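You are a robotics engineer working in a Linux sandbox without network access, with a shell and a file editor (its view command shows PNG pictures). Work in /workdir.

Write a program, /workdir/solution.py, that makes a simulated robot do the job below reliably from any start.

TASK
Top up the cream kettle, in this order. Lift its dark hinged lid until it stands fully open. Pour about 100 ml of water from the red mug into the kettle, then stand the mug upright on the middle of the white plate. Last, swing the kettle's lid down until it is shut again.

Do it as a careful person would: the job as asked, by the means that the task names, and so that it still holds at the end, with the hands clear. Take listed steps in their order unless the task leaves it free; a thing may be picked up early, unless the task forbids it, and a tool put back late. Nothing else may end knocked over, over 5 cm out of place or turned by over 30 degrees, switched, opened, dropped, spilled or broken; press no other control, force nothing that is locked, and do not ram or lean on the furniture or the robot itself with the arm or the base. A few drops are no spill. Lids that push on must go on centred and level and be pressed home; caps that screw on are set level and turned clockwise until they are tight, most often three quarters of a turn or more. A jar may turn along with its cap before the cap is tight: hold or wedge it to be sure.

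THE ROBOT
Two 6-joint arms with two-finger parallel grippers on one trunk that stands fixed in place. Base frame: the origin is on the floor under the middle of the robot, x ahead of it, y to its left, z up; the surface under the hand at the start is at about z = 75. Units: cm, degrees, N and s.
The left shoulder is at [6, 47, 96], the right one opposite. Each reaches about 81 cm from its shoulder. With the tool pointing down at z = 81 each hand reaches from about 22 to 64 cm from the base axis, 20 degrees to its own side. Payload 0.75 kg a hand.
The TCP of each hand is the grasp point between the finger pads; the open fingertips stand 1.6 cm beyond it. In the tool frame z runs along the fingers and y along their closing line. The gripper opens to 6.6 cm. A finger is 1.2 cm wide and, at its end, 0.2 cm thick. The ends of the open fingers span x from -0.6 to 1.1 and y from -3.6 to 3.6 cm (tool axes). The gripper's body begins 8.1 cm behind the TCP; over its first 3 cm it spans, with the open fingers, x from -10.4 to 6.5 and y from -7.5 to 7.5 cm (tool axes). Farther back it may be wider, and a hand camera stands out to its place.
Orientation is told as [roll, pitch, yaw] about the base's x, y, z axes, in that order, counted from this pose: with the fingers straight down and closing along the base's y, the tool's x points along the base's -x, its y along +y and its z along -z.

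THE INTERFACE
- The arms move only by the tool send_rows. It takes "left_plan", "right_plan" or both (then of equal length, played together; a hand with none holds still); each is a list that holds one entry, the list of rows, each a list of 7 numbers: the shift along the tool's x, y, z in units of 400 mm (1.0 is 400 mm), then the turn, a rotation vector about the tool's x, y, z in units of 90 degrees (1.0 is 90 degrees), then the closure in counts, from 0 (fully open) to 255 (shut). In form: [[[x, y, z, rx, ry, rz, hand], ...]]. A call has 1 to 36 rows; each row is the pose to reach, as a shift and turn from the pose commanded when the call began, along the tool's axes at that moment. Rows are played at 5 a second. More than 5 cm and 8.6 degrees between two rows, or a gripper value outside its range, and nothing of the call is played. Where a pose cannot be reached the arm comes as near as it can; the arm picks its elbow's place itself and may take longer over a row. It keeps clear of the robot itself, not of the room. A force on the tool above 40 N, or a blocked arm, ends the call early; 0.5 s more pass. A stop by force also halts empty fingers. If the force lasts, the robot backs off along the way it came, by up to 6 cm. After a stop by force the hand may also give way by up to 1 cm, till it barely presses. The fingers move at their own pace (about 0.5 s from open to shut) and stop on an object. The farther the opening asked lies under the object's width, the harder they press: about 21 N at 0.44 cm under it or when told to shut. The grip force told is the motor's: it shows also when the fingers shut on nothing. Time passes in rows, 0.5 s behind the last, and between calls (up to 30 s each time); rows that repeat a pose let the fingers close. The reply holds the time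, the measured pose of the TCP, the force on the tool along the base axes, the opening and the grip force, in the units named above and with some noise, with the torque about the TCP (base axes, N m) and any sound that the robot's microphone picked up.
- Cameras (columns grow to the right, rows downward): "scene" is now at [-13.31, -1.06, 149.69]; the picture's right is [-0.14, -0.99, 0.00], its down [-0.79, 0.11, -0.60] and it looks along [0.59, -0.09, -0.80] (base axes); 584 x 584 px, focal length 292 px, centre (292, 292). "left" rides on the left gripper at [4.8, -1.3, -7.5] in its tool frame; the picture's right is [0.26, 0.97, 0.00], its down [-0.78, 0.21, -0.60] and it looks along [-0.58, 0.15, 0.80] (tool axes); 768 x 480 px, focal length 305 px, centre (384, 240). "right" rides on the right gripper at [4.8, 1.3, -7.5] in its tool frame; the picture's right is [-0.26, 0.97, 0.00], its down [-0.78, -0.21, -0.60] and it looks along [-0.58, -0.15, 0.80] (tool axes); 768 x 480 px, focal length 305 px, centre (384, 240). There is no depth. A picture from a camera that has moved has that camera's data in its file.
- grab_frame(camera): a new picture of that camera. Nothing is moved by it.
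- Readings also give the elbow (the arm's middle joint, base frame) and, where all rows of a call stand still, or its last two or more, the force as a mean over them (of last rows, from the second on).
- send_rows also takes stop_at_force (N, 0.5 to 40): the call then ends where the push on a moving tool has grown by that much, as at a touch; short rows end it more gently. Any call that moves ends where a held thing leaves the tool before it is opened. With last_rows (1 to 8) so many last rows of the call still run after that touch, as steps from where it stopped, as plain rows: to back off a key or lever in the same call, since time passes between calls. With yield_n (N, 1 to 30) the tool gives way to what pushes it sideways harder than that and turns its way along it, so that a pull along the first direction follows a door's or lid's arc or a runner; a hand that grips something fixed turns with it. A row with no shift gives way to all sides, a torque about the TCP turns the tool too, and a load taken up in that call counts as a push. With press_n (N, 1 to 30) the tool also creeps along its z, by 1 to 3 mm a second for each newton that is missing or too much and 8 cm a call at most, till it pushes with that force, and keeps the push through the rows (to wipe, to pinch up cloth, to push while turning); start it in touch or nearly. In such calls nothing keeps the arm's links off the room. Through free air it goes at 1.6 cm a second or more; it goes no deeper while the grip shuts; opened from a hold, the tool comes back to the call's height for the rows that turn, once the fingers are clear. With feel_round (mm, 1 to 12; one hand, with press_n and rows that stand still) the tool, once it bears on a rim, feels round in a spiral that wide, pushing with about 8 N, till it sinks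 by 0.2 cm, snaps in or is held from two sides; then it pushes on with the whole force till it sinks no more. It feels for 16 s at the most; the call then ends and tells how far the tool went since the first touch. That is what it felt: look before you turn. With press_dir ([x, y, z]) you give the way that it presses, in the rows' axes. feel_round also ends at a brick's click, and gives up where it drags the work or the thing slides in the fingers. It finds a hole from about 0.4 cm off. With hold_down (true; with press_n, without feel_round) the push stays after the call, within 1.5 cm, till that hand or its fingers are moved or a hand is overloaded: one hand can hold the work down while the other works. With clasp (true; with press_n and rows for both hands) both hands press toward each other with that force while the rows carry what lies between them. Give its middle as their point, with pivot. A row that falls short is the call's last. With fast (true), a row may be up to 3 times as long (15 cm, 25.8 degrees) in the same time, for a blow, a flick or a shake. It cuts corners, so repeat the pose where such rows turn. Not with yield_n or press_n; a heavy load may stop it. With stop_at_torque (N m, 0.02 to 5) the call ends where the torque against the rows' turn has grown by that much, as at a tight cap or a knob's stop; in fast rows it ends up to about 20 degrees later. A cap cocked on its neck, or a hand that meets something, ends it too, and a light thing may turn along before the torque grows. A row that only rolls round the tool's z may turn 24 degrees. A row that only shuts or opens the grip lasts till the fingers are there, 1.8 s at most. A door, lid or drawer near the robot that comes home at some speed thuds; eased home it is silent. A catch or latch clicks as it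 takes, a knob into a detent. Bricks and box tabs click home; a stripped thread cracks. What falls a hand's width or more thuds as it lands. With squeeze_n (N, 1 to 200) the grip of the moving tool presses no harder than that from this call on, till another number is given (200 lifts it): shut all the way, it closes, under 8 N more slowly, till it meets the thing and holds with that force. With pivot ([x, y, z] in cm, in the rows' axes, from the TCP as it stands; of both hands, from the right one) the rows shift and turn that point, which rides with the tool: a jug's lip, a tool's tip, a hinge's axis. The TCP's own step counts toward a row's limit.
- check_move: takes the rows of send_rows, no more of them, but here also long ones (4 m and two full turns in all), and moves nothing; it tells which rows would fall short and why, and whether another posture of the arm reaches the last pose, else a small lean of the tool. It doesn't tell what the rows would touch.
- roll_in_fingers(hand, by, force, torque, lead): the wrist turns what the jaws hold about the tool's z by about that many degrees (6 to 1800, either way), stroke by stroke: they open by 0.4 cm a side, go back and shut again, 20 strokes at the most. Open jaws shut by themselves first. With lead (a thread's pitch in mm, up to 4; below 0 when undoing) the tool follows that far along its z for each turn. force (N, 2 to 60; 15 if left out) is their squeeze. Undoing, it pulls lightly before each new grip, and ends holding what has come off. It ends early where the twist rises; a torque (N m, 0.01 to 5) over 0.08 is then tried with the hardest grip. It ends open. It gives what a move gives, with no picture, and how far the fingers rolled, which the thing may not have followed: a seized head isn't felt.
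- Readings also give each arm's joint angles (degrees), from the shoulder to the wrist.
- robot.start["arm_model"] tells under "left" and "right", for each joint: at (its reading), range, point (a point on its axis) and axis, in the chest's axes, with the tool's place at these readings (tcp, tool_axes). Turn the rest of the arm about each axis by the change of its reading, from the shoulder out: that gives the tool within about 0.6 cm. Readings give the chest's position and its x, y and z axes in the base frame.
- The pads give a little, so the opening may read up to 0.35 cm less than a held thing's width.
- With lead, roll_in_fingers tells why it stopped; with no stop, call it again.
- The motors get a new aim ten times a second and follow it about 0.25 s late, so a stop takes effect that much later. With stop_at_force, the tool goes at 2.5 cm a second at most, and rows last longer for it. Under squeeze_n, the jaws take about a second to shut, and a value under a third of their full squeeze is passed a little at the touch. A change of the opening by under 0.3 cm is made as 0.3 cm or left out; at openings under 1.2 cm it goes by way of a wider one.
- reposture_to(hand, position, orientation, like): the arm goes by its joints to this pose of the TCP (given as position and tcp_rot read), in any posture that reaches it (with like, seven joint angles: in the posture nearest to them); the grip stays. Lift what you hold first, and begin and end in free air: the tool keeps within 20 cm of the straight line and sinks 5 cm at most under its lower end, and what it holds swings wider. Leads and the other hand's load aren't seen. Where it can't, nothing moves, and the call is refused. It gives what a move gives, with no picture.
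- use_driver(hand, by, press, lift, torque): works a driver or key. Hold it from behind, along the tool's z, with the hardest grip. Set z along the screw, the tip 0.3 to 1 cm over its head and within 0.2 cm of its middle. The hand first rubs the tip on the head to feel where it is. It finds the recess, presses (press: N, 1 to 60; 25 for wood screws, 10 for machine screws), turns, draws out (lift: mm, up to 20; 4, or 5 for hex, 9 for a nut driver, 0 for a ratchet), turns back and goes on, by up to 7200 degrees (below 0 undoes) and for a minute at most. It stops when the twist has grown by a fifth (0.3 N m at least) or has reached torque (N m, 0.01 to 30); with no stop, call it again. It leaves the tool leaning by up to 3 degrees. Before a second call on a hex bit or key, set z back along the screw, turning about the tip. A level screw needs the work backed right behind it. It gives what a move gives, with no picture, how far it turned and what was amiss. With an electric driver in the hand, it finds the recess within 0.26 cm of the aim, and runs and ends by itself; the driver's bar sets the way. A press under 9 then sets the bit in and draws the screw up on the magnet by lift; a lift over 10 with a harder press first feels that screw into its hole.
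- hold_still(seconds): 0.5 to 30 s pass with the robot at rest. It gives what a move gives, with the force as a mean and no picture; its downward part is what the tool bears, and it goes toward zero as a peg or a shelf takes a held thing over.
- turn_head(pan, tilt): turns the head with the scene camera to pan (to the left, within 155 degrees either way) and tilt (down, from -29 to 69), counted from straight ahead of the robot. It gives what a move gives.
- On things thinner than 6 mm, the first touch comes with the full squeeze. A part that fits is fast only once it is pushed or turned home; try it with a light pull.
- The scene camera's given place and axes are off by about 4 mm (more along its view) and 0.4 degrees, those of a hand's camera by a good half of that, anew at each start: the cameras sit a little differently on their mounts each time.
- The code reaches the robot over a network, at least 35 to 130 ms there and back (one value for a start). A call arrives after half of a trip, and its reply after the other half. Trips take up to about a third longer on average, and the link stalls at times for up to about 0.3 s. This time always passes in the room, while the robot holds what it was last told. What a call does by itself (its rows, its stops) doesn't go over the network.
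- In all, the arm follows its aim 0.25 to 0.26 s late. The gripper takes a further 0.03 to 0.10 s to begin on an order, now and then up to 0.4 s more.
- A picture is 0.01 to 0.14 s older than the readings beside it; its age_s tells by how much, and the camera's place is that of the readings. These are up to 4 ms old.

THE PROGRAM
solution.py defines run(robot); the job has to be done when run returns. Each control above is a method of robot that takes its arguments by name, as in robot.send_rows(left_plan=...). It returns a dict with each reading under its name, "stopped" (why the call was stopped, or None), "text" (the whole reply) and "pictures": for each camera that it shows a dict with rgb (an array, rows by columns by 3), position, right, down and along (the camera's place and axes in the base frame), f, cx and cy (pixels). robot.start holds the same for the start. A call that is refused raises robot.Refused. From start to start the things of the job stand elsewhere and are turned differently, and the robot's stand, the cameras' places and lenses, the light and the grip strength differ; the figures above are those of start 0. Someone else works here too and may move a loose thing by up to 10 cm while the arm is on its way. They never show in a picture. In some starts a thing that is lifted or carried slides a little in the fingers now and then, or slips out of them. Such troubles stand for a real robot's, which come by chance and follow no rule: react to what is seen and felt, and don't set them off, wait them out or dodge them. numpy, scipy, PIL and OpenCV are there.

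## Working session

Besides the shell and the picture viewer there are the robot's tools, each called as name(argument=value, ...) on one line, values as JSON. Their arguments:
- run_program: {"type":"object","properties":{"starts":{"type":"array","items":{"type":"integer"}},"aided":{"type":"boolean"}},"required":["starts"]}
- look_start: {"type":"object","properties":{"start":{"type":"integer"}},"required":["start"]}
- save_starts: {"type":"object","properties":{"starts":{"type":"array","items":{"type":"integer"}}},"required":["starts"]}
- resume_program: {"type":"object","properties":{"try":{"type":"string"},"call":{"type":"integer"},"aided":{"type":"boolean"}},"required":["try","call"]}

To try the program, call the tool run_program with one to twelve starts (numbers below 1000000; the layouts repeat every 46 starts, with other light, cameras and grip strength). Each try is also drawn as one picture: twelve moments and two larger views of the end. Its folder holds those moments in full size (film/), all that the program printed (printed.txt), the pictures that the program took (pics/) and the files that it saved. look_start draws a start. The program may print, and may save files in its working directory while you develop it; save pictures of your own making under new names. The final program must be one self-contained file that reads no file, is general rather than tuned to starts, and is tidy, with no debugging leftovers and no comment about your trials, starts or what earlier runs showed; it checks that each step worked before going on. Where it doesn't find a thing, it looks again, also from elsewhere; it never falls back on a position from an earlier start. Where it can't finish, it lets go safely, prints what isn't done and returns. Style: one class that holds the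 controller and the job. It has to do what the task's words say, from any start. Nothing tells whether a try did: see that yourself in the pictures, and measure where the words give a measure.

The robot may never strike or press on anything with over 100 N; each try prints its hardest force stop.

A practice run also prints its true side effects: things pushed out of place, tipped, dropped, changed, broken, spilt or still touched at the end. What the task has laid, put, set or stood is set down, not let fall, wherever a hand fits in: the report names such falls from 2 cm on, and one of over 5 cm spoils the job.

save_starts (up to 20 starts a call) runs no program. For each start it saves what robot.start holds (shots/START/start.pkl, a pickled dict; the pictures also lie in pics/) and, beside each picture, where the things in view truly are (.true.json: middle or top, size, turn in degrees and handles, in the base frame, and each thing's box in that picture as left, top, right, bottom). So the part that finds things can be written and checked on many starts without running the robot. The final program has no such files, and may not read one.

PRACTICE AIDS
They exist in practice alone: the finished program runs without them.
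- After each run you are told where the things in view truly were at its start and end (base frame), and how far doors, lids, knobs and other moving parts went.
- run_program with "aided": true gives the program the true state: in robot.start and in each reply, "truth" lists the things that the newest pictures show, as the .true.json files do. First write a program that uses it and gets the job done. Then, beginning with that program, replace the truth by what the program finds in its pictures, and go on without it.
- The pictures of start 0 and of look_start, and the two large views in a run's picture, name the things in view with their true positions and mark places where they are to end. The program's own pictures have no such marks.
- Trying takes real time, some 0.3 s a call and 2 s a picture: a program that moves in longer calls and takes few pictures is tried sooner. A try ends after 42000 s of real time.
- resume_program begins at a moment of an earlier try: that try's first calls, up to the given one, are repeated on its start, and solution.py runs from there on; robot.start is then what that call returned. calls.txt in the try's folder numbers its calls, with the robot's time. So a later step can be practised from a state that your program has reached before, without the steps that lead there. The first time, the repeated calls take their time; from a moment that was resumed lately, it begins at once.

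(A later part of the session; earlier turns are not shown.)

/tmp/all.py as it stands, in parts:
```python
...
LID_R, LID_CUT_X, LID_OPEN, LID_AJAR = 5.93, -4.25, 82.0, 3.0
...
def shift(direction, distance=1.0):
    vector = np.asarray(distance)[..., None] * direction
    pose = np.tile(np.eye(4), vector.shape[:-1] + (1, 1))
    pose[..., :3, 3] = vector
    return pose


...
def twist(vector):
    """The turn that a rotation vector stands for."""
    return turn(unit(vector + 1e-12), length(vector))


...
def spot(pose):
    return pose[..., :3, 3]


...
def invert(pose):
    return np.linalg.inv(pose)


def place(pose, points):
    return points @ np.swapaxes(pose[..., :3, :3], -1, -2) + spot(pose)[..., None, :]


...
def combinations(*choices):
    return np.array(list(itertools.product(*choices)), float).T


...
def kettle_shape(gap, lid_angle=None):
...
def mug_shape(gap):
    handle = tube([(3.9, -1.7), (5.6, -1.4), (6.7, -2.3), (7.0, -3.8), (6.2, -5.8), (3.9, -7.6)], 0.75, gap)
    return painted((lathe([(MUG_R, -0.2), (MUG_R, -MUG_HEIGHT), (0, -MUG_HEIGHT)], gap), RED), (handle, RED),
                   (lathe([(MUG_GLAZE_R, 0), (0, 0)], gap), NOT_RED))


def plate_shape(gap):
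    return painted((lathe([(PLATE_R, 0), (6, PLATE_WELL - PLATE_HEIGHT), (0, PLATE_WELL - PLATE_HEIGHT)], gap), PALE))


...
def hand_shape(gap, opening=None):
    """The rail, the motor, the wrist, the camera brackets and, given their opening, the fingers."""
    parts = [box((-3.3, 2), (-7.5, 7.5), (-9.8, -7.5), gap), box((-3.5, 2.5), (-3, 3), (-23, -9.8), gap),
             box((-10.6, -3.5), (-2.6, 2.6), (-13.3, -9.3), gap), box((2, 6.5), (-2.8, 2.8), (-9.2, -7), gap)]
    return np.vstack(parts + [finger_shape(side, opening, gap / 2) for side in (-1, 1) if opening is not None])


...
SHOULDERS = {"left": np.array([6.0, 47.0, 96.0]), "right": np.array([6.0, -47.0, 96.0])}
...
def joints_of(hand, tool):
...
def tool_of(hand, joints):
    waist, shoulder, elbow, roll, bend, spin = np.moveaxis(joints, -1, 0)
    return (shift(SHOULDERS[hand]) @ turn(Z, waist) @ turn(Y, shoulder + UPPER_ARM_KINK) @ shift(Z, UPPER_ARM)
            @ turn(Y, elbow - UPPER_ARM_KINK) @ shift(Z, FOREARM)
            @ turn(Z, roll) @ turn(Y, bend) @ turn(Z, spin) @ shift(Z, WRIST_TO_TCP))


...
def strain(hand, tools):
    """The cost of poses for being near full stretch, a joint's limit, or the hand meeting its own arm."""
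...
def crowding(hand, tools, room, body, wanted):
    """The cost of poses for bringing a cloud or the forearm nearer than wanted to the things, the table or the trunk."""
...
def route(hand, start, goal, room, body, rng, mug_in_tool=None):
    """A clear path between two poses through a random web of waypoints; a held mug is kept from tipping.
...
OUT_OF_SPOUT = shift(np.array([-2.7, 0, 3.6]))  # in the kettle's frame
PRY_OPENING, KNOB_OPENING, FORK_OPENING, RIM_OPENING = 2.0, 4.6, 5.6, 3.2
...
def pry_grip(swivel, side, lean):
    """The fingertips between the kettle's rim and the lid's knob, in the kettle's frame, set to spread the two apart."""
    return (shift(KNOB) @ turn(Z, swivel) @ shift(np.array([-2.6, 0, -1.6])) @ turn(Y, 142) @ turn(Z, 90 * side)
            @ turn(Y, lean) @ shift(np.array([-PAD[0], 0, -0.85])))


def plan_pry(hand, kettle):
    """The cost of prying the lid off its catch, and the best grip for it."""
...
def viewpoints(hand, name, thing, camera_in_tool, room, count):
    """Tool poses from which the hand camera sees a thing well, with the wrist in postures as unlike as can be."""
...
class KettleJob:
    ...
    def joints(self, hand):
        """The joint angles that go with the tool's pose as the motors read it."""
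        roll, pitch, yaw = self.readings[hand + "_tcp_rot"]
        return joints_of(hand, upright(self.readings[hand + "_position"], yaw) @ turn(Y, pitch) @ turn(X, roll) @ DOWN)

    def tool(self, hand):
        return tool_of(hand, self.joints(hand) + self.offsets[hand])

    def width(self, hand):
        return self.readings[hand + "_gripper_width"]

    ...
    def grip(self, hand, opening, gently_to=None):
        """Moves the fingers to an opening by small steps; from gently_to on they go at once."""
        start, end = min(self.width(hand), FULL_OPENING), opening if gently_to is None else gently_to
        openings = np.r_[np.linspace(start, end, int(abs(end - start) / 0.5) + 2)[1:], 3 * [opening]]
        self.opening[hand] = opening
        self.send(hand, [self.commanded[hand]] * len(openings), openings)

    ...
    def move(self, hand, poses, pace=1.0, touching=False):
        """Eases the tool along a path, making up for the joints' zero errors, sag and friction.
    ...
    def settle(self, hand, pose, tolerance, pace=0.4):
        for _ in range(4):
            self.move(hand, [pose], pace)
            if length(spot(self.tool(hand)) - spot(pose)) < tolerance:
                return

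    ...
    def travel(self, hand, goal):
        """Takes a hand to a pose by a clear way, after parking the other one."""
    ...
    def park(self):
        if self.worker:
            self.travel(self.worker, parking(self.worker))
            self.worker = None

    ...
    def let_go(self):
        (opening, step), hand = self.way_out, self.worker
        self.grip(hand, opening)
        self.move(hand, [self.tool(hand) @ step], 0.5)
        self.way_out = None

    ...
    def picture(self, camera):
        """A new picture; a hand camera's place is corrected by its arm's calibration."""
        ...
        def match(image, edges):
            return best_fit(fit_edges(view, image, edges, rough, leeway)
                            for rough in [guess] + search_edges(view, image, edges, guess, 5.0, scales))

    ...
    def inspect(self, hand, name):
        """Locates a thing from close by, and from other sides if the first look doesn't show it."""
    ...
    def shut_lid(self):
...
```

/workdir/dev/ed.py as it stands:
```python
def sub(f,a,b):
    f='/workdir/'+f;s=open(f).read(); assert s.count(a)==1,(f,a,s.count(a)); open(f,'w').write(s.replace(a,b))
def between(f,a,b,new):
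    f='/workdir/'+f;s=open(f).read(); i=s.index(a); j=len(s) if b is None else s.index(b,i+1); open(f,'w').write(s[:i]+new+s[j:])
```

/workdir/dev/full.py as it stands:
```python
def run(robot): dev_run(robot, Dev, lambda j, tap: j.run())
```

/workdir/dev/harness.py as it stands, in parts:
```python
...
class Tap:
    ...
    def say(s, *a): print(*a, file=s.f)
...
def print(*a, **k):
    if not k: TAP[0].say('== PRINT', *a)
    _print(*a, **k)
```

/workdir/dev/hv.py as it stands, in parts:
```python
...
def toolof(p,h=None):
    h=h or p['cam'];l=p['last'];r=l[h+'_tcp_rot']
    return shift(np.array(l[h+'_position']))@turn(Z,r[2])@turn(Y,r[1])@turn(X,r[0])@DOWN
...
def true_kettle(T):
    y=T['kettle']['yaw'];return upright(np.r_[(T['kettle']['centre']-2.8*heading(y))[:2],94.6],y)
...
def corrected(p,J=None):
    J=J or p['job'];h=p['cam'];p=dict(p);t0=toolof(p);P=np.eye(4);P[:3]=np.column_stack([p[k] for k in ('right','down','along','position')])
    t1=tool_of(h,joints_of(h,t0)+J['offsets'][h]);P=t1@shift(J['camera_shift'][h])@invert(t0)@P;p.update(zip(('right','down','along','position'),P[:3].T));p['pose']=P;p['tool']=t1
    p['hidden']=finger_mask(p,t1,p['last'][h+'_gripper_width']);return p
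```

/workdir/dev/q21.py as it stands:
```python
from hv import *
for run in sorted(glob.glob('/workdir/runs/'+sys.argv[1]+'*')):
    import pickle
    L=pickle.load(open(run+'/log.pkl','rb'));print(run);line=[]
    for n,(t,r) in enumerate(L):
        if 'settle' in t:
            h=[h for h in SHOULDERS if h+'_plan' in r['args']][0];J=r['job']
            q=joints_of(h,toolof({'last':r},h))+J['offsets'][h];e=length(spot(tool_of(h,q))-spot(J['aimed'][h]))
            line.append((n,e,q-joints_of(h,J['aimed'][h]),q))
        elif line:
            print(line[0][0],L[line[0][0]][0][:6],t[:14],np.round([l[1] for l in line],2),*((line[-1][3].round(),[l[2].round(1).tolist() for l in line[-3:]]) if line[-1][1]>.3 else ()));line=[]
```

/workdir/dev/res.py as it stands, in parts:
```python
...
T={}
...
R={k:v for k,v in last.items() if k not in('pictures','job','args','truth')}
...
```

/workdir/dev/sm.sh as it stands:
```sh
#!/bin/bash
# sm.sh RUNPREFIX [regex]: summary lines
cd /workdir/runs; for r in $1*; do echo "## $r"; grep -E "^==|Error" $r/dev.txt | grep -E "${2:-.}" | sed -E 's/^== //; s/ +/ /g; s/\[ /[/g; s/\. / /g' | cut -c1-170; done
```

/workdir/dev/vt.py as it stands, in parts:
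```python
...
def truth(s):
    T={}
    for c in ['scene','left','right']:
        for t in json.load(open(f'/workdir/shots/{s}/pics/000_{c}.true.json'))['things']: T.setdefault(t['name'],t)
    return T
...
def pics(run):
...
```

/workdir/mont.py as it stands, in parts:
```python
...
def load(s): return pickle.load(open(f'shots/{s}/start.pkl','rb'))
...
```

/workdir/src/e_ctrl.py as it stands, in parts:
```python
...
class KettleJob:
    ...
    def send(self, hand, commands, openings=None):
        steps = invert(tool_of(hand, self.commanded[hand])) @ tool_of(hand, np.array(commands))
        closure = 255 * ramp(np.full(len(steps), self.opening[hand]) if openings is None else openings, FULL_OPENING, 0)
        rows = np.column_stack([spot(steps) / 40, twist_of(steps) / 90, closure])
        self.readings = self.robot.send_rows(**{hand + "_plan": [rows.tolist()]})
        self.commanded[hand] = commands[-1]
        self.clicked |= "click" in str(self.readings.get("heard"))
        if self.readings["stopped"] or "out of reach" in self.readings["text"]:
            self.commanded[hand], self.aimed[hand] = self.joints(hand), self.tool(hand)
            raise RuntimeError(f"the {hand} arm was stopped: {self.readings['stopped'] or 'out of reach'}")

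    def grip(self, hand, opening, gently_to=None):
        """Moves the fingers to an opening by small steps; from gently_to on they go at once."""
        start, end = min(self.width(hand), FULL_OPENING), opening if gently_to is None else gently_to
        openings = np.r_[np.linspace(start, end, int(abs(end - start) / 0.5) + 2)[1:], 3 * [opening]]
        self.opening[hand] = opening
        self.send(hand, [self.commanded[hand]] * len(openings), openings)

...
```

```bash
cd /workdir/dev; python3 q21.py 031 | awk '{print substr($0,1,90)}' | grep -v "^/" | sed -E 's/\] \[.*/]/' | awk '{printf "%s | ", $0} NR%2==0{print ""}'; grep -B6 -A3 "passed its limit" ../runs/031_start48/dev.txt | sed -E 's/\| lid.* M /M /; s/ +/ /g' | cut -c1-170 | head -14
```

```text
31 reach> open_lid>unlat [0.18 0.22 0.12] | 43 reach> swing_lid>swin [0.25 0.3  0.29 0.18] | 
77 reach> pick_up>pinch> [0.3  0.3  0.17] | 91 tip>se pour>tip>move [0.1] | 
102 set_do put_back>set_d [0.21] | 124 reach> pick_up>pinch> [0.32 0.15 0.11] | 
138 tip>se pour>tip>move [0.05] | 148 set_do put_back>set_d [0.16] | 
170 reach> pick_up>pinch> [0.16 0.05] | 201 reach> pick_up>pinch> [0.33 0.33 0.32 0.46 0.86 0.46 0.23 0.66] | 
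237 reach> pick_up>pinch> [0.47 0.14 0.12] | 251 tip>se pour>tip>move [0.15] | 
261 set_do put_back>set_d [0.03] | 308 reach> pick_up>pinch> [0.26 0.6  0.46 0.31 0.39] | 
320 set_do carry>set_down [0.25] | 332 reach> swing_lid>swin [0.26 0.34 0.25 0.19] | 
350 reach> shut_lid>move [0.15 0.09] | 30 reach> open_lid>unlat [0.28 0.21] | 
43 reach> swing_by_knob> [0.37 0.25 0.09] | 79 reach> pick_up>pinch> [0.2  0.17] | 
92 tip>se pour>tip>move [0.25] | 103 set_do put_back>set_d [0.24] | 
155 reach> pick_up>pinch> [0.23 0.29 0.51 0.17] | 166 set_do carry>set_down [0.21] | 
182 reach> swing_by_knob> [0.1  0.22] | 204 reach> shut_lid>move [0.15 0.2 ] | 
32 reach> open_lid>unlat [0.3  0.37 0.35 0.32 0.31] | 52 reach> open_lid>unlat [1.74 1.73 1.74 1.74 0.89 0.88 0.89 0.9 ] | 
89 reach> swing_by_knob> [0.58 0.27 0.09] | 123 reach> pick_up>pinch> [0.75 0.43 0.4  0.6  0.33 0.74 0.4  0.06] | 
140 tip>se pour>tip>move [0.91 0.5 ] | 150 set_do put_back>set_d [0.42 0.15] | 
182 reach> pick_up>pinch> [1.63 1.72 1.06 0.81 1.57 1.59 0.87 0.88] | 197 set_do carry>set_down [1.7  1.71 1.62 1.65] | 
205 set_do put_back>set_d [0.05] | 219 reach> pick_up>pinch> [0.25 0.08] | 
228 set_do carry>set_down [0.45 0.43 0.02] | 244 reach> swing_by_knob> [0.49 0.25 0.41 0.23 0.22 0.33] | 
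266 reach> shut_lid>move [0.18 0.44 0.52 0.16] | 31 reach> open_lid>unlat [0.11 1.16 1.18 1.15 1.13] | 
47 reach> swing_by_knob> [0.39 0.3  0.13 0.5  0.16] | 69 reach> open_lid>unlat [0.57 0.16 1.03 1.03 1.02 0.98] | 
86 reach> swing_by_knob> [0.18 0.66 0.25 0.13] | 106 reach> open_lid>unlat [0.4  0.45 0.16 0.61 0.6  0.54 0.57] | 
125 reach> swing_by_knob> [0.12 0.4  0.13] | 145 reach> open_lid>unlat [0.16 1.01 0.97 0.95 0.85] | 
161 reach> swing_by_knob> [0.65 0.21 0.31 0.44 0.09] | 200 reach> pick_up>pinch> [0.2  0.22] | 
215 set_do put_back>set_d [0.14] | 242 reach> pick_up>pinch> [0.15 0.24 0.31 0.63 0.38] | 
258 tip>se pour>tip>move [0.17] | 268 set_do put_back>set_d [0.22] | 
319 reach> pick_up>pinch> [0.37 0.46 0.09 0.55 0.32 0.24 0.14] | 333 set_do carry>set_down [0.25] | 
348 reach> swing_by_knob> [0.16 0.17] | 369 reach> shut_lid>move [0.27 0.32 0.22 0.38 0.47] | 
36 reach> open_lid>unlat [0.43 0.03 0.31 0.24 0.15] | 70 reach> swing_by_knob> [0.23 0.03] | 
93 reach> pick_up>pinch> [0.28 0.15] | 102 set_do carry>set_down [0.3] | 
133 reach> pick_up>pinch> [0.65 0.76 0.14 0.17] | 147 tip>se pour>tip>move [0.79 0.26] | 
157 set_do put_back>set_d [0.93 0.46 0.32] | 189 reach> pick_up>pinch> [0.13 0.06] | 
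199 set_do carry>set_down [0.35 0.26] | 219 reach> swing_by_knob> [0.25 0.18] | 
241 reach> shut_lid>move [0.25 0.39 0.26 0.23 0.33] | 29 reach> open_lid>unlat [0.22 0.77 0.74 0.73 0.72] | 
46 reach> swing_by_knob> [0.33 0.12 0.08] | 67 reach> open_lid>unlat [0.11 0.6  0.62 0.51 0.41] | 
83 reach> swing_by_knob> [0.37 0.11 0.3  0.16] | 102 reach> open_lid>unlat [0.25 1.03 0.64 0.6  0.6 ] | 
119 reach> swing_by_knob> [0.09 0.12] | 156 reach> pick_up>pinch> [0.26 0.11] | 
169 tip>se pour>tip>move [0.14] | 180 set_do put_back>set_d [0.34] | 
228 reach> pick_up>pinch> [0.29 0.41 0.32 0.13] | 239 set_do carry>set_down [0.48 0.42 0.07] | 
255 reach> swing_by_knob> [0.14 0.31 0.33 0.43 0.1 ] | 280 reach> shut_lid>move [0.11 0.21] | 
196 carry>confirm>confirm PIC 53 scene
== confirm plate [0.04 0.05]
197 set_down>settle>move r t 556.6 [ 29.2 -27.8 83. ] e [ 1. 1.4 -1.2] F [-7 -5 8] w 0.5 M [30.6,-33.3,80.3] -108.0 2 
198 set_down>settle>move r t 558.1 [ 29. -27.6 83.1] e [ 0.8 1.6 -1.2] F [ 9 7 -12] w 0.5 M [30.4,-33.1,80.4] -107.0 1 
199 set_down>settle>move r t 559.7 [ 28.8 -28. 83. ] e [ 0.6 1.3 -1.2] F [ 1 1 -12] w 0.5 M [30.2,-33.5,80.3] -108.0 1 
200 set_down>settle>move r t 561.0 [ 28.9 -27.9 83. ] e [ 0.7 1.3 -1.2] F [ -1 0 -11] w 0.5 M [30.4,-33.4,80.3] -107.0 1 
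201 carry>set_down>move r t 562.3 [ 29.9 -27. 83. ] e [1.7 2.2 0.7] F [2 1 7] w 0.5 M [31.4,-32.5,80.3] -108.0 0 {'stopped': 'stopped in row 4 (right hand): the force on 
== PRINT trouble: the right arm was stopped: stopped in row 4 (right hand): the force on the tool passed its limit at 40 N (the readings are from after the stop); the com
202 bring_over>travel>move r t 569.1 [ 30.6 -22.9 97. ] e [-0.2 0.8 -0. ] F [ -5 -6 -10] w 0.47 M [31.4,-28.4,94.0] -118.0 3 
203 bring_over>travel>move r t 575.1 [29.5 -4. 87.2] e [-0.2 1.2 1. ] F [ -9 -19 -4] w 0.46 M [34.3,-6.9,84.0] -62.0 3 
204 put_back>see_hold>see_hold PIC 54 right
```

```bash
cd /workdir/dev; cat > q.py <<'E'
from hv import *
import pickle
L=pickle.load(open('/workdir/runs/031_start48/log.pkl','rb'))
print(L[38][1]['text']);print([k for k in L[38][1]])
for n in list(range(34,42))+[52,53,54,55,56]:
    r=L[n][1]
    if 'right_position' in r:
        q=joints_of('right',toolof({'last':r},'right'));print(n,L[n][0],q,r['right_joint angles'],(L[n+1][1]['job']['commanded']['right']-q),len(r['args']['right_plan'][0]))
r=L[38][1];c=tool_of('right',r['job']['commanded']['right'])
for row in r['args']['right_plan'][0]: print(joints_of('right',c@shift(np.array(row[:3])*40)@twist(np.array(row[3:6])*90)))
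print(L[0][1]['arm_model']['right'])
E
python3 q.py
```

```text
time_s: 97.5
left_position: [35.13, 56.18, 114.6]
left_tcp_rot: [-0.2, 0.6, 17.9]
left_force: [4.9, 2.4, 6.4]
left_mean force: [4.89, 2.48, 6.67]
left_moment: [-0.16, 0.38, -0.04]
left_gripper_width: 6.6
left_grip_force: 0.2
left_joint angles: [-17.6, -7.8, 0.0, 82.3, 0.2, 106.1, 0.3]
left_elbow: [7.81, 47.59, 126.5]
right_position: [53.33, 9.3, 96.94]
right_tcp_rot: [-53.8, 37.8, 161.1]
right_force: [3.8, 4.5, 0.8]
right_mean force: [1.9, 2.75, 0.05]
right_moment: [0.07, -0.05, -0.01]
right_gripper_width: 1.96
right_grip_force: 0.8
right_joint angles: [50.9, 48.3, 0.0, 51.8, -11.6, 18.1, -121.0]
right_elbow: [22.59, -26.51, 111.49]
right joints allow a turn about the tool's z of: [290.0, -50.0]
chest position: [-0.02, 0.01, 95.99]
chest axes: [[1.0, 0.0, 0.0], [0.0, 1.0, 0.0], [0.0, 0.0, 1.0]]
head pan, tilt: [-7.1, 46.2]
['stopped', 'text', 'time_s', 'left_position', 'left_tcp_rot', 'left_force', 'left_mean force', 'left_moment', 'left_gripper_width', 'left_grip_force', 'left_joint angles', 'left_elbow', 'right_position', 'right_tcp_rot', 'right_force', 'right_mean force', 'right_moment', 'right_gripper_width', 'right_grip_force', 'right_joint angles', 'right_elbow', "right joints allow a turn about the tool's z of", 'chest position', 'chest axes', 'head pan, tilt', 'truth', 'pictures', 'job', 'args']
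34 reach>settle>move [  50.9    48.32   51.83  -11.73   18.19 -120.09] [50.9, 48.4, 0.0, 51.8, -11.7, 18.2, -120.1] [ 0.27  0.88  0.46  0.26 -0.35 -0.12] 2
35 reach>settle>move [  50.76   48.31   51.85  -10.18   18.15 -121.61] [50.8, 48.4, 0.0, 51.8, -10.5, 18.1, -121.4] [-0.03  0.93  0.67 -0.11  0.47  0.24] 2
36 reach>settle>move [  50.86   48.34   51.81  -11.2    18.25 -121.08] [50.9, 48.4, 0.0, 51.8, -11.3, 18.2, -121.1] [0.15 0.95 0.93 0.21 0.63 0.22] 2
37 open_lid>unlatch>grip [  50.95   48.34   51.66  -11.43   18.21 -121.12] [51.0, 48.3, 0.0, 51.8, -11.6, 18.1, -121.0] [0. 0. 0. 0. 0. 0.] 9
38 come_clear>let_go>grip [  50.9    48.33   51.71  -11.29   18.17 -121.28] [50.9, 48.3, 0.0, 51.8, -11.6, 18.1, -121.0] [ 0.06  0.01 -0.04 -0.14  0.04  0.16] 4
39 come_clear>let_go>move [  48.46   43.04   59.47   -5.31   15.13 -127.77] [48.5, 43.1, 0.0, 59.4, -5.5, 15.1, -127.7] [-0.23 -1.82 -5.35  1.46  5.68 -1.76] 6
40 park>travel>move [ 30.36   9.68  89.73 -19.13  44.78 -57.66] [30.4, 9.7, 0.0, 89.7, -19.3, 44.8, -57.6] [ 0.35 -0.6  -6.2   0.62  6.17 -1.65] 21
41 park>travel>move [  1.58  -1.16  77.78   3.08 101.89 -26.79] [1.5, -1.2, 0.0, 77.7, 3.1, 101.9, -26.9] [  1.65   3.57 -10.25  -1.31   6.89   1.75] 21
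52 reach>settle>move [ 52.48  44.33  59.18 -40.93  20.27 -86.16] [52.5, 44.4, 0.0, 59.1, -41.0, 20.3, -86.1] [ 0.3   0.82 -5.56  8.02  4.62 -8.69] 5
53 reach>settle>move [ 52.6   44.48  59.   -41.4   20.38 -85.83] [52.6, 44.5, 0.0, 59.0, -41.7, 20.4, -85.6] [ 0.3   0.72 -5.37  9.19  4.51 -9.52] 4
54 reach>settle>move [ 52.54  44.28  59.36 -41.25  20.08 -86.06] [52.6, 44.3, 0.0, 59.3, -41.5, 20.1, -85.9] [ 0.35  0.21 -5.74  9.04  4.81 -9.3 ] 4
55 reach>settle>move [ 52.5   44.24  59.5  -41.23  19.78 -85.99] [52.5, 44.2, 0.0, 59.5, -41.5, 19.8, -85.9] [ 0.45  0.34 -5.87  9.02  5.11 -9.36] 4
56 reach>settle>move [ 53.37  46.74  56.09 -44.9   20.06 -82.  ] [53.4, 46.8, 0.0, 56.0, -44.9, 20.2, -82.1] [ 0.98  1.83 -5.48  9.61  4.9  -9.69] 4
[  50.95   48.34   51.66  -11.43   18.21 -121.12]
[  50.95   48.34   51.66  -11.43   18.21 -121.12]
[  50.95   48.34   51.66  -11.43   18.21 -121.12]
[  50.95   48.34   51.66  -11.43   18.21 -121.12]
{'at': [60.19, 20.94, 0.0, 43.01, 0.15, 116.75, 60.13], 'range': [[-175.0, 175.0], [-104.0, 70.0], [0.0, 0.0], [2.0, 178.0], [-175.0, 175.0], [-105.0, 126.0], [-175.0, 175.0]], 'point': [[6.0, -47.0, -4.8], [6.0, -47.0, 0.0], [6.0, -47.0, 0.0], [14.09, -32.87, 25.89], [23.03, -17.28, 34.67], [27.49, -9.48, 39.06], [27.41, -9.58, 28.59]], 'axis': [[0.0, 0.0, 1.0], [-0.8677, 0.4971, 0.0], [0.0, 0.0, 0.0], [-0.8677, 0.4971, 0.0], [0.4466, 0.7796, 0.4392], [-0.8683, 0.4961, 0.0023], [-0.0081, -0.0095, -0.9999]], 'slides': [False, False, False, False, False, False, False], 'tcp': [27.34, -9.67, 19.09], 'tool_axes': [[-1.0, -0.0014, 0.0073], [-0.0015, 1.0, -0.0095], [-0.0073, -0.0095, -0.9999]]}
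```

```bash
cd /workdir/dev; cat > q.py <<'E'
from hv import *
import pickle,re,collections
L=pickle.load(open('/workdir/runs/031_start48/log.pkl','rb'))
print([l for l in L[37][1]['text'].split('\n') if not re.match('(left|right)_|chest|head|time',l)],L[37][1]['stopped'],L[37][1]['time_s']-L[36][1]['time_s'],L[37][1]['right_grip_force'],np.array(L[37][1]['args']['right_plan'][0])[:,6])
C=collections.Counter()
for f in sorted(glob.glob('/workdir/runs/0*/log.pkl')):
    try: L=pickle.load(open(f,'rb'))
    except Exception: continue
    for n,(t,r) in enumerate(L):
        for l in r.get('text','').split('\n'):
            if 'reach' in l or 'short' in l: print(f[14:26],n,t,l[:330])
            elif not re.match('(left|right)_|chest|head|time',l): C[re.sub(r'[-\d.]+','#',l)[:150]]+=1
for k,v in C.most_common(25): print(v,k)
E
python3 q.py
```

```text
["right hand out of reach, approached as far as the arm can: row 1 (row 1: the arm can't take that pose from this posture; short by 0.0 cm and 3.0 degrees)", "right joints allow a turn about the tool's z of: [290.0, -50.0]"] None 1.7999999999999972 0.1 [161.63 143.21 124.8  106.38  87.96  69.55  69.55  69.55  69.55]
009_start10/ 7 body>travel>move right hand out of reach, approached as far as the arm can: row 6 (row 6: the arm would meet the robot's body; short by 0.7 cm and 0.0 degrees)
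009_start10/ 9 body>settle>move right hand out of reach, approached as far as the arm can: row 2 (row 2: the arm would meet the robot's body; short by 1.1 cm and 1.0 degrees)
009_start10/ 10 body>settle>move right hand out of reach, approached as far as the arm can: row 1 (row 1: the arm would meet the robot's body; short by 0.3 cm and 0.0 degrees)
009_start10/ 11 body>settle>move right hand out of reach, approached as far as the arm can: row 1 (row 1: the arm would meet the robot's body; short by 0.3 cm and 0.0 degrees)
009_start10/ 12 body>settle>move right hand out of reach, approached as far as the arm can: row 2 (row 2: the arm would meet the robot's body; short by 1.0 cm and 0.0 degrees)
009_start10/ 13 body>settle>move right hand out of reach, approached as far as the arm can: row 2 (row 2: the arm would meet the robot's body; short by 1.2 cm and 1.0 degrees)
009_start10/ 14 body>settle>move right hand out of reach, approached as far as the arm can: row 1 (row 1: the arm would meet the robot's body; short by 0.3 cm and 0.0 degrees)
009_start10/ 24 body>move right hand out of reach, approached as far as the arm can: row 11 (row 11: the arm would meet the robot's body; short by 0.3 cm and 0.0 degrees)
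009_start10/ 34 body>settle>move right hand out of reach, approached as far as the arm can: row 3 (row 3: the arm would meet the robot's body; short by 0.8 cm and 1.0 degrees)
009_start10/ 35 body>settle>move right hand out of reach, approached as far as the arm can: row 1 (row 1: the arm would meet the robot's body; short by 0.5 cm and 0.0 degrees)
009_start10/ 36 body>settle>move right hand out of reach, approached as far as the arm can: row 1 (row 1: the arm would meet the robot's body; short by 0.5 cm and 0.0 degrees)
009_start10/ 54 body>settle>move right hand out of reach, approached as far as the arm can: row 2 (row 2: the arm would meet the robot's body; short by 0.4 cm and 1.0 degrees)
009_start10/ 55 body>settle>move right hand out of reach, approached as far as the arm can: row 1 (row 1: the arm would meet the robot's body; short by 0.4 cm and 1.0 degrees)
009_start10/ 56 body>settle>move right hand out of reach, approached as far as the arm can: row 1 (row 1: the arm would meet the robot's body; short by 0.6 cm and 1.0 degrees)
009_start10/ 57 body>settle>move right hand out of reach, approached as far as the arm can: row 1 (row 1: the arm would meet the robot's body; short by 0.4 cm and 0.0 degrees)
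009_start10/ 58 body>settle>move right hand out of reach, approached as far as the arm can: row 1 (row 1: the arm would meet the robot's body; short by 0.4 cm and 0.0 degrees)
009_start10/ 100 body>settle>move right hand out of reach, approached as far as the arm can: row 5 (row 5: the arm would meet the robot's body; short by 1.0 cm and 0.0 degrees)
009_start10/ 101 body>settle>move right hand out of reach, approached as far as the arm can: row 2 (row 2: the arm would meet the robot's body; short by 0.4 cm and 1.0 degrees)
009_start10/ 102 body>settle>move right hand out of reach, approached as far as the arm can: row 3 (row 3: the arm would meet the robot's body; short by 0.3 cm and 1.0 degrees)
020_start13/ 16 visit>travel>move right hand out of reach, approached as far as the arm can: row 7 (row 7: the arm would meet the robot's body; short by 0.5 cm and 2.0 degrees)
020_start20/ 15 visit>travel>move right hand out of reach, approached as far as the arm can: row 9 (row 9: the arm would meet the robot's body; short by 1.0 cm and 4.0 degrees)
031_start48/ 37 open_lid>unlatch>grip right hand out of reach, approached as far as the arm can: row 1 (row 1: the arm can't take that pose from this posture; short by 0.0 cm and 3.0 degrees)
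2922 left joints allow a turn about the tool's z of: [#, #]
1651 taken
1251 right joints allow a turn about the tool's z of: [#, #]
436 stops so far: #, the hardest at # N
17 heard: click
9 stopped in row # (left hand): the held thing left the tool; the commanded pose is now the measured one
8 stopped in row # (right hand): the force on the tool passed its limit at # N (the readings are from after the stop); the commanded pose is now the mea
2 stopped in row # (left hand): the force on the tool passed its limit at # N (the readings are from after the stop); the commanded pose is now the meas
1 stopped in row # (right hand): the held thing left the tool; the commanded pose is now the measured one
```

```bash
cd /workdir/dev; cat r5.py; cat > r6.py <<'E'

def body(j, tap):
    h='right';R=j.readings
    j.commanded[h], j.aimed[h] = j.joints(h), j.tool(h)
    j.readings=tap.reposture_to(hand=h, position=R[h+'_position'], orientation=R[h+'_tcp_rot'], like=R[h+'_joint angles'])
    tap.say([l for l in j.readings['text'].split('\n') if not l.startswith(('left','chest'))])
    j.grip(h,2.0)
    j.move(h,[j.things['kettle']@OUT_OF_SPOUT@invert(j.things['kettle'])@j.tool(h)],.5)
    tap.say('== lag',j.commanded[h]-j.joints(h))
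    j.park()
    tap.say('== lag',j.commanded[h]-j.joints(h))
E
python3 res.py 031_start48 37 r6.py
```

```text
def body(j, tap):
    hand = 'left'; grip = GRIP
    def rep(t): tap.say('==', t, j.width(hand), j.readings[hand + '_grip_force'], j.readings['time_s'], tap.truth())
    rep('start')
    j.opening[hand] = j.width(hand) - UNDER
    j.send(hand, [j.commanded[hand]] * 3); rep('light')
    arc = np.linspace(3, 87, 21)
    for a in (arc[1:8], arc[8:15], arc[15:]):
        j.move(hand, j.things["kettle"] @ knob_grip(a, *grip), 0.5, touching=True); rep('swung')
    j.grip(hand, KNOB_OPENING); rep('open')
```

resume_program(try="031_start48", call=37, aided=true)

```text
start 48: the program ran to its end; ended at 113 s after 6 calls; force stops 0; side effects: none; picture: runs/032_start48/film.png
truly, at the start (base frame, cm): kettle lid middle [52.6, 13.5, 94.9], turned to -0.0 degrees (shut 0.0, open 82.0); mug middle [34.5, -7.0, 79.7], turned -60.0 degrees; kettle middle [51.6, 16.1, 84.8], turned 112.0 degrees; side plate middle [31.0, -32.1, 76.1], turned -162.0 degrees; teaspoon middle [35.0, 65.0, 75.7], turned -90.0 degrees
truly, at the end (base frame, cm): kettle lid middle [52.6, 13.5, 94.9], turned to -0.0 degrees (shut 0.0, open 82.0); mug middle [34.5, -7.0, 79.7], turned -60.0 degrees; kettle middle [51.6, 16.1, 84.8], turned 112.0 degrees; side plate middle [31.0, -32.1, 76.1], turned -162.0 degrees; teaspoon middle [35.0, 65.0, 75.7], turned -90.0 degrees; lid middle [57.0, 37.0, 85.3], turned -80.0 degrees; dial middle [55.0, 74.5, 79.8], turned to 0.0 degrees (shut 0.0, open 355.0)
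truly, parts that move: kettle lid turns from 0 (shut) to 82 (open) degrees: -0 at the start, -0 to -0 on the way, -0 at the end; dial turns from 0 (shut) to 355 (open) degrees: 0 at the start, 0 to 0 on the way, 0 at the end
```

```bash
cd /workdir/dev; cat ../runs/032*/dev.txt | cut -c1-600
```

```text
1 body l t 96.9 [ 35.1  56.2 114.6] e [ 0.3 -0.1 -0.1] F [5 2 6] w 6.6 | lid -0.0 K [51.6,16.1,84.8] 112.0 0 M [34.5,-7.0,79.7] -60.0 0 
['time_s: 96.9', 'right_position: [53.25, 9.36, 96.94]', 'right_tcp_rot: [-53.8, 37.8, 161.1]', 'right_force: [-0.7, -2.7, 5.7]', 'right_moment: [0.1, -0.02, -0.02]', 'right_gripper_width: 2.38', 'right_grip_force: 0.1', 'right_joint angles: [51.0, 48.3, 0.0, 51.8, -11.5, 18.1, -121.1]', 'right_elbow: [22.6, -26.49, 111.49]', 'head pan, tilt: [-7.1, 46.2]']
2 body>grip r t 98.3 [53.3  9.4 96.8] e [-0.6  1.   1. ] F [ 0 -1  5] w 1.96 | lid -0.0 K [51.6,16.1,84.8] 112.0 0 M [34.5,-7.0,79.7] -60.0 0 
3 body>move r t 100.0 [54.4  6.8 99. ] e [-0.6  0.9 -0.4] F [16 19 -3] w 1.97 | lid -0.0 K [51.6,16.1,84.8] 112.0 0 M [34.5,-7.0,79.7] -60.0 0 
== lag [-0.15 -3.28 -0.16  0.09  0.38 -0.26]
4 park>travel>move r t 105.6 [ 54.6 -26.2 103.6] e [12.7 23.  -5.3] F [17 10  1] w 1.97 | lid -0.0 K [51.6,16.1,84.8] 112.0 0 M [34.5,-7.0,79.7] -60.0 0 
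5 park>travel>move r t 110.6 [ 42.2 -48.5 109.6] e [0.3 0.6 0.7] F [-9  1 -9] w 1.97 | lid -0.0 K [51.6,16.1,84.8] 112.0 0 M [34.5,-7.0,79.7] -60.0 0 
6 park>travel>move r t 113.4 [ 35.2 -56.2 115. ] e [ 0.7  0.1 -0. ] F [ 3  0 -8] w 1.97 | lid -0.0 K [51.6,16.1,84.8] 112.0 0 M [34.5,-7.0,79.7] -60.0 0 
== lag [-0.02 -1.66 -0.88 -0.02  0.31  0.58]
cpu 0.690481516
```

```bash
cd /workdir/dev; cat > _e.py <<'E'
from ed import *
between('src/e_ctrl.py','''        if self.readings["stopped"] or "out of reach"''','    def grip(','''        stopped, fell_short = self.readings["stopped"], "out of reach" in self.readings["text"]
        if stopped or fell_short:
            self.commanded[hand], self.aimed[hand] = self.joints(hand), self.tool(hand)
            if not stopped:  # the robot's own aim is unknown then, so it is set anew
                self.readings = self.robot.reposture_to(hand=hand, position=self.readings[hand + "_position"],
                                                        orientation=self.readings[hand + "_tcp_rot"],
                                                        like=self.readings[hand + "_joint angles"])
            raise RuntimeError(f"the {hand} arm was stopped: {stopped or 'out of reach'}")

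''')
E
python3 _e.py
cat > q.py <<'E'
from hv import *
for s in (10,34,3,2,7,9,18,29,32,30):
    k=true_kettle(vt.truth(s))
    for h in SHOULDERS:
        swivel, side, lean = combinations(range(-30, 31, 5), (-1, 1), range(-65, 66, 5))
        c,g=plan_pry(h,k)
        if c<25:
            i=np.abs(pry_grip(swivel,side,lean)-g).sum((1,2)).argmin();print(s,h,round(c,1),swivel[i],side[i],lean[i],joints_of(h,k@g).round(),'z',g[:3,2], 'tips',place(g,np.array([[x,y,1.6] for x in(-.35,.85) for y in (-1,1)])).round(1).tolist())
E
python3 q.py
```

```text
10 left 9.6 30.0 1.0 65.0 [  -9.   44.   68.  -80.   56. -117.] z [-0.23  0.91 -0.33] tips [[-4.3, -1.1, -0.3], [-3.0, -0.3, 1.0], [-5.2, -1.0, 0.6], [-3.8, -0.2, 1.8]]
34 left 5.5 30.0 1.0 50.0 [  -5.   41.   66.  -61.   79. -122.] z [-0.04  0.86 -0.51] tips [[-4.2, -1.2, -0.3], [-2.8, -0.4, 0.9], [-5.0, -0.8, 0.4], [-3.7, -0.1, 1.6]]
3 right 6.0 -25.0 1.0 -55.0 [46. 48. 55. 27. 16. 14.] z [-0.03 -0.89 -0.45] tips [[-5.1, 0.6, 0.4], [-3.6, -0.1, 1.6], [-4.2, 1.0, -0.4], [-2.8, 0.3, 0.9]]
2 left 5.1 -30.0 -1.0 50.0 [-55.  40.  67.  63.  69. 128.] z [-0.04 -0.86 -0.51] tips [[-2.8, 0.4, 0.9], [-4.2, 1.2, -0.3], [-3.7, 0.1, 1.6], [-5.0, 0.8, 0.4]]
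2 right 3.1 -5.0 -1.0 50.0 [  52.   49.   50.  -17.   22. -115.] z [ 0.33 -0.8  -0.51] tips [[-2.9, -0.1, 0.9], [-4.4, 0.0, -0.3], [-3.5, -0.8, 1.6], [-5.1, -0.7, 0.4]]
7 left 3.2 -20.0 -1.0 45.0 [-51.  40.  66.  58.  75. 129.] z [ 0.17 -0.81 -0.56] tips [[-2.8, 0.3, 0.9], [-4.3, 0.8, -0.3], [-3.6, -0.3, 1.6], [-5.1, 0.2, 0.3]]
9 left 2.5 -20.0 -1.0 40.0 [-54.  37.  68.  54.  79. 129.] z [ 0.22 -0.77 -0.6 ] tips [[-2.8, 0.4, 0.9], [-4.3, 0.9, -0.3], [-3.5, -0.3, 1.5], [-5.0, 0.2, 0.3]]
9 right 10.7 10.0 -1.0 65.0 [ 57.  55.  46. -55.  15. -81.] z [ 0.41 -0.85 -0.33] tips [[-2.8, -0.7, 1.0], [-4.4, -0.9, -0.3], [-3.4, -1.3, 1.8], [-4.9, -1.6, 0.6]]
18 left 9.7 -30.0 -1.0 65.0 [-56.  44.  67.  78.  63. 116.] z [-0.23 -0.91 -0.33] tips [[-3.0, 0.3, 1.0], [-4.3, 1.1, -0.3], [-3.8, 0.2, 1.8], [-5.2, 1.0, 0.6]]
18 right 2.2 -5.0 -1.0 45.0 [  46.   48.   52.   11.   25. -146.] z [ 0.37 -0.74 -0.56] tips [[-2.9, -0.0, 0.9], [-4.4, 0.1, -0.3], [-3.4, -0.8, 1.6], [-5.0, -0.7, 0.3]]
29 left 2.0 15.0 1.0 40.0 [ -11.   37.   70.  -56.   71. -134.] z [ 0.29  0.74 -0.6 ] tips [[-4.3, -0.7, -0.3], [-2.8, -0.3, 0.9], [-5.0, 0.1, 0.3], [-3.5, 0.5, 1.5]]
32 left 1.5 15.0 1.0 30.0 [   4.   36.   68.  -40.  102. -115.] z [ 0.39  0.62 -0.68] tips [[-4.3, -0.8, -0.3], [-2.8, -0.4, 0.9], [-4.9, 0.1, 0.1], [-3.4, 0.5, 1.4]]
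30 left 1.6 -15.0 -1.0 35.0 [-42.  35.  71.  52.  73. 137.] z [ 0.34 -0.68 -0.65] tips [[-2.8, 0.3, 0.9], [-4.3, 0.7, -0.3], [-3.5, -0.5, 1.4], [-5.0, -0.1, 0.2]]
```

```bash
cd /workdir/dev; cat > r7.py <<'E'

def body(j, tap):
    h='left';j.overview=j.picture('scene');j.confirm=lambda n:None
    for out,pre in VAR:
        j.lid_angle=0.;j.inspect(h,'kettle');k=j.things['kettle']
        g=shift(X,-out)@pry_grip(*GR)
        j.opening[h]=PRY_OPENING;j.travel(h,k@OUT_OF_SPOUT@g);j.way_out=PRY_OPENING,invert(g)@OUT_OF_SPOUT@g
        j.settle(h,k@shift(spot(OUT_OF_SPOUT),.6)@g,.3);j.settle(h,k@g,.22)
        e=spot(invert(k)@j.tool(h))-spot(g)
        if pre: j.move(h,[shift(Z,-pre)@k@g],.3,touching=True)
        t=j.readings['time_s'];j.grip(h,4.8)
        tap.say('== VAR',out,pre,e.round(1),(spot(invert(k)@j.tool(h))-spot(g)).round(1),j.width(h),'%.1fs'%(j.readings['time_s']-t),tap.truth()[:50])
        j.let_go();tap.say('==    ',tap.truth()[:50])
        if tap.T['kettle lid']['now']>1:
            j.lid_angle=LID_AJAR;p=j.park;j.park=lambda:None;j.shut_lid();j.park=p
E
(echo "VAR=[(0,.8),(.3,0),(.6,0),(.9,0),(.3,.8),(.6,.8),(.9,.8),(1.2,.8)];GR=(30.,1.,60.)"; cat r7.py) > _r.py; python3 res.py 031_start56 26 _r.py
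```

```text
(no output)
```

resume_program(try="031_start56", call=26, aided=true)

```text
start 56: the program ran to its end; ended at 226 s after 62 calls; force stops 0; side effects: none; picture: runs/033_start56/film.png
truly, at the start (base frame, cm): kettle lid middle [61.9, 18.9, 94.9], turned to -0.0 degrees (shut 0.0, open 82.0); mug middle [37.5, -3.7, 79.7], turned -166.0 degrees; kettle middle [59.1, 18.6, 84.8], turned -173.0 degrees; side plate middle [33.9, -23.0, 76.1], turned -89.0 degrees
truly, at the end (base frame, cm): kettle lid middle [61.9, 19.1, 95.2], turned to 2.9 degrees (shut 0.0, open 82.0); mug middle [37.5, -3.7, 79.7], turned -166.0 degrees; kettle middle [59.1, 18.8, 84.8], turned -172.0 degrees; side plate middle [33.9, -23.0, 76.1], turned -89.0 degrees; kettle switch middle [55.4, 28.0, 77.2], turned to 0.0 degrees (shut 0.0, open 14.0); mug middle [78.9, 21.3, 79.8], turned -20.0 degrees; lid middle [62.0, 47.0, 85.3], turned -80.0 degrees; choc spread jar middle [62.0, 47.0, 80.5], turned -80.0 degrees; salt drum middle [86.5, 35.5, 84.0], turned -65.0 degrees; steel mixing bowl middle [82.6, -3.5, 80.2], turned -90.0 degrees; chocolate-smeared mug middle [94.5, 15.8, 79.8], turned -39.0 degrees; checked tea towel middle [72.9, -10.7, 75.2], its own corners [[67.0, -29.5, 75.1], [66.9, -29.4, 75.3], [92.4, -13.5, 75.3], [92.5, -13.6, 75.1]], 51% lying open
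truly, parts that move: kettle lid turns from 0 (shut) to 82 (open) degrees: -0 at the start, -0 to 5.1 on the way, 2.9 at the end; kettle switch turns from 0 (shut) to 14 (open) degrees: -0 at the start, -0 to -0 on the way, 0 at the end
^^^^^^^^^^^^^^^^^^^^^^^^^^^^^^^^^^^^^^^^^^^^^^^^^^^^^^^
  File "solution.py", line 332, in route
    raise RuntimeError(f"the {hand} arm has no clear way")
RuntimeError: the left arm has no clear way
```

```bash
cd /workdir/dev; ./sm.sh 033 | grep -v plan; tail -5 ../runs/033*/dev.txt | cut -c1-200
```

```text
## 033_start56
VAR 0 0.8 [-0.4 -0.2 0.8] [-0.5 0 1 ] 4.09 17.0s | lid 4.5 K [59.1,18.7,84.8] -173.0 0 M [37.5,-3.7
 | lid 2.9 K [59.1,18.7,84.8] -173.0 0 M [37.5,-3.7
VAR 0.3 0 [-0.2 0 0.8] [-0.3 -0.2 1.1] 4.51 12.6s | lid 5.1 K [59.1,18.7,84.8] -173.0 0 M [37.5,-3.7
 | lid 2.9 K [59.1,18.8,84.8] -172.0 0 M [37.5,-3.7
 raise RuntimeError(f"the {hand} arm has no clear way")
RuntimeError: the left arm has no clear way
PRINT ^^^^^^^^^^^^^^^^^^^^^^^^^^^^^^^^^^^^^^^^^^^^^^^^^^^^^^^
 raise RuntimeError(f"the {hand} arm has no clear way")
RuntimeError: the left arm has no clear way
  File "solution.py", line 332, in route
    raise RuntimeError(f"the {hand} arm has no clear way")
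RuntimeError: the left arm has no clear way

cpu 13.125052957
```

```bash
cd /workdir/dev; grep -B25 "has no clear way" ../runs/033*/dev.txt | grep -E "File|^[0-9]+ " | cut -c1-110 | head -14; grep -B4 "has no clear way" ../runs/031_start80/dev.txt | cut -c1-150
cat > q.py <<'E'
from hv import *
import pickle
def st(run,n):
    L=pickle.load(open(f'/workdir/runs/{run}/log.pkl','rb'));r=[r for t,r in L[:n+1] if 'left_position' in r][-1];J=L[min(n+1,len(L)-1)][1]['job'];h='left'
    P=[p for p in vt.pics(run) if p['cam']==h][-1];P=corrected(P,J)
    return J,tool_of(h,joints_of(h,toolof({'last':r},h))+J['offsets'][h]),invert(P['tool'])@P['pose']
J,tool,cam=st('033_start56',62);h='left';T=J['things']
def room(a): return cKDTree(np.vstack([place(T['kettle'],kettle_shape(.8,a)[0]),place(T['mug'],mug_shape(.8)[0]),place(T['plate'],plate_shape(.8)[0])]))
R=room(3.);goal=viewpoints(h,'kettle',T['kettle'],cam,R,1)[0]
print(joints_of(h,tool),joints_of(h,goal))
for op in (6.6,2):
    b=hand_shape(2.,op);print(op,crowding(h,np.array([tool@shift(Z,-d) for d in range(9)]),R,b,5.),crowding(h,np.array([shift(Z,d)@tool for d in range(9)]),R,b,5.),strain(h,np.array([shift(Z,d)@tool for d in range(9)])))
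    ok=[]
    for s in range(8):
        try: route(h,tool,goal,R,b,np.random.default_rng(s));ok.append(1)
        except RuntimeError: ok.append(0)
    print(ok)
E
python3 q.py
```

```text
51 reach>travel>move l t 207.7 [ 64.4  22.  102.6] e [-0.1 -0.9  0.5] F [-27  11  -9] w 0.0 | lid 2.9 K [59.1,
52 shut_lid>reach>locate PIC 10 left
53 reach>settle>move l t 210.0 [ 64.6  22.2 100.7] e [-0.1 -0.9  0.4] F [ 30 -13   7] w 0.0 | lid 2.9 K [59.1,
54 reach>settle>move l t 211.6 [64.4 22.3 98.1] e [-0.3 -0.8  0.2] F [ 28 -11   4] w 0.0 | lid 2.9 K [59.1,18.
55 body>shut_lid>move l t 213.2 [64.4 22.3 97.6] e [-0.2 -0.8  1.7] F [15 -6 14] w 0.0 | lid 1.8 K [59.1,18.8,
56 body>shut_lid>move l t 214.7 [64.2 22.3 99. ] e [-0.4 -0.8  1.2] F [-11   4  -7] w 0.0 | lid 2.9 K [59.1,18
57 shut_lid>let_go>grip l t 216.1 [64.2 22.3 99.1] e [-0.4 -0.8  1.2] F [-11   5  -7] w 0.0 | lid 2.9 K [59.1,
58 shut_lid>let_go>move l t 218.0 [ 64.2  22.4 103.4] e [-0.2 -0.7  0.5] F [-25  10 -10] w 0.0 | lid 2.9 K [59
59 body>inspect>visit PIC 11 left
60 visit>travel>move l t 221.2 [ 53.8  19.7 105.1] e [-0.1 -0.7  0.2] F [15 -8  1] w 6.58 | lid 2.9 K [59.1,18
61 visit>travel>move l t 225.6 [ 57.7  19.9 103.8] e [-0.4 -0.7  0.3] F [-18   7  -5] w 6.58 | lid 2.9 K [59.1
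62 body>inspect>locate PIC 12 left
  File "solution.py", line 1415, in dev_run
  File "solution.py", line 1469, in body
263 swing_lid>swing_by_knob>move l t 769.9 [55.6 23.3 98.1] e [0.2 0.6 0.5] F [-25  15  -3] w 2.15 | lid 3.9 K [51.3,23.8,84.8] 176.0 0 M [29.8,-33.2,
264 swing_by_knob>let_go>grip l t 773.4 [55.6 23.3 98.1] e [0.2 0.6 0.5] F [ 7 -4  3] w 4.62 | lid 2.9 K [51.3,23.8,84.8] 176.0 0 M [29.8,-33.2,80.2] 
265 swing_by_knob>let_go>move l t 775.1 [ 54.3  22.6 102.8] e [0.3 0.4 0.6] F [-1  2 -9] w 4.62 | lid 2.9 K [51.3,23.8,84.8] 176.0 0 M [29.8,-33.2,80.
266 swing_lid>inspect>visit PIC 69 left
== PRINT trouble: the left arm has no clear way
[-22.56  23.01  69.79 -16.17  54.25 -91.7 ] [-22.63  23.39  69.41 -15.64  54.35 -91.75]
6.6 [0. 0. 0. 0. 0. 0. 0. 0. 0.] [0. 0. 0. 0. 0. 0. 0. 0. 0.] [0.   0.   0.   0.   0.   0.   0.   0.06 0.28]
[1, 1, 1, 1, 1, 1, 1, 1]
2 [0. 0. 0. 0. 0. 0. 0. 0. 0.] [0. 0. 0. 0. 0. 0. 0. 0. 0.] [0.   0.   0.   0.   0.   0.   0.   0.06 0.28]
[1, 1, 1, 1, 1, 1, 1, 1]
```

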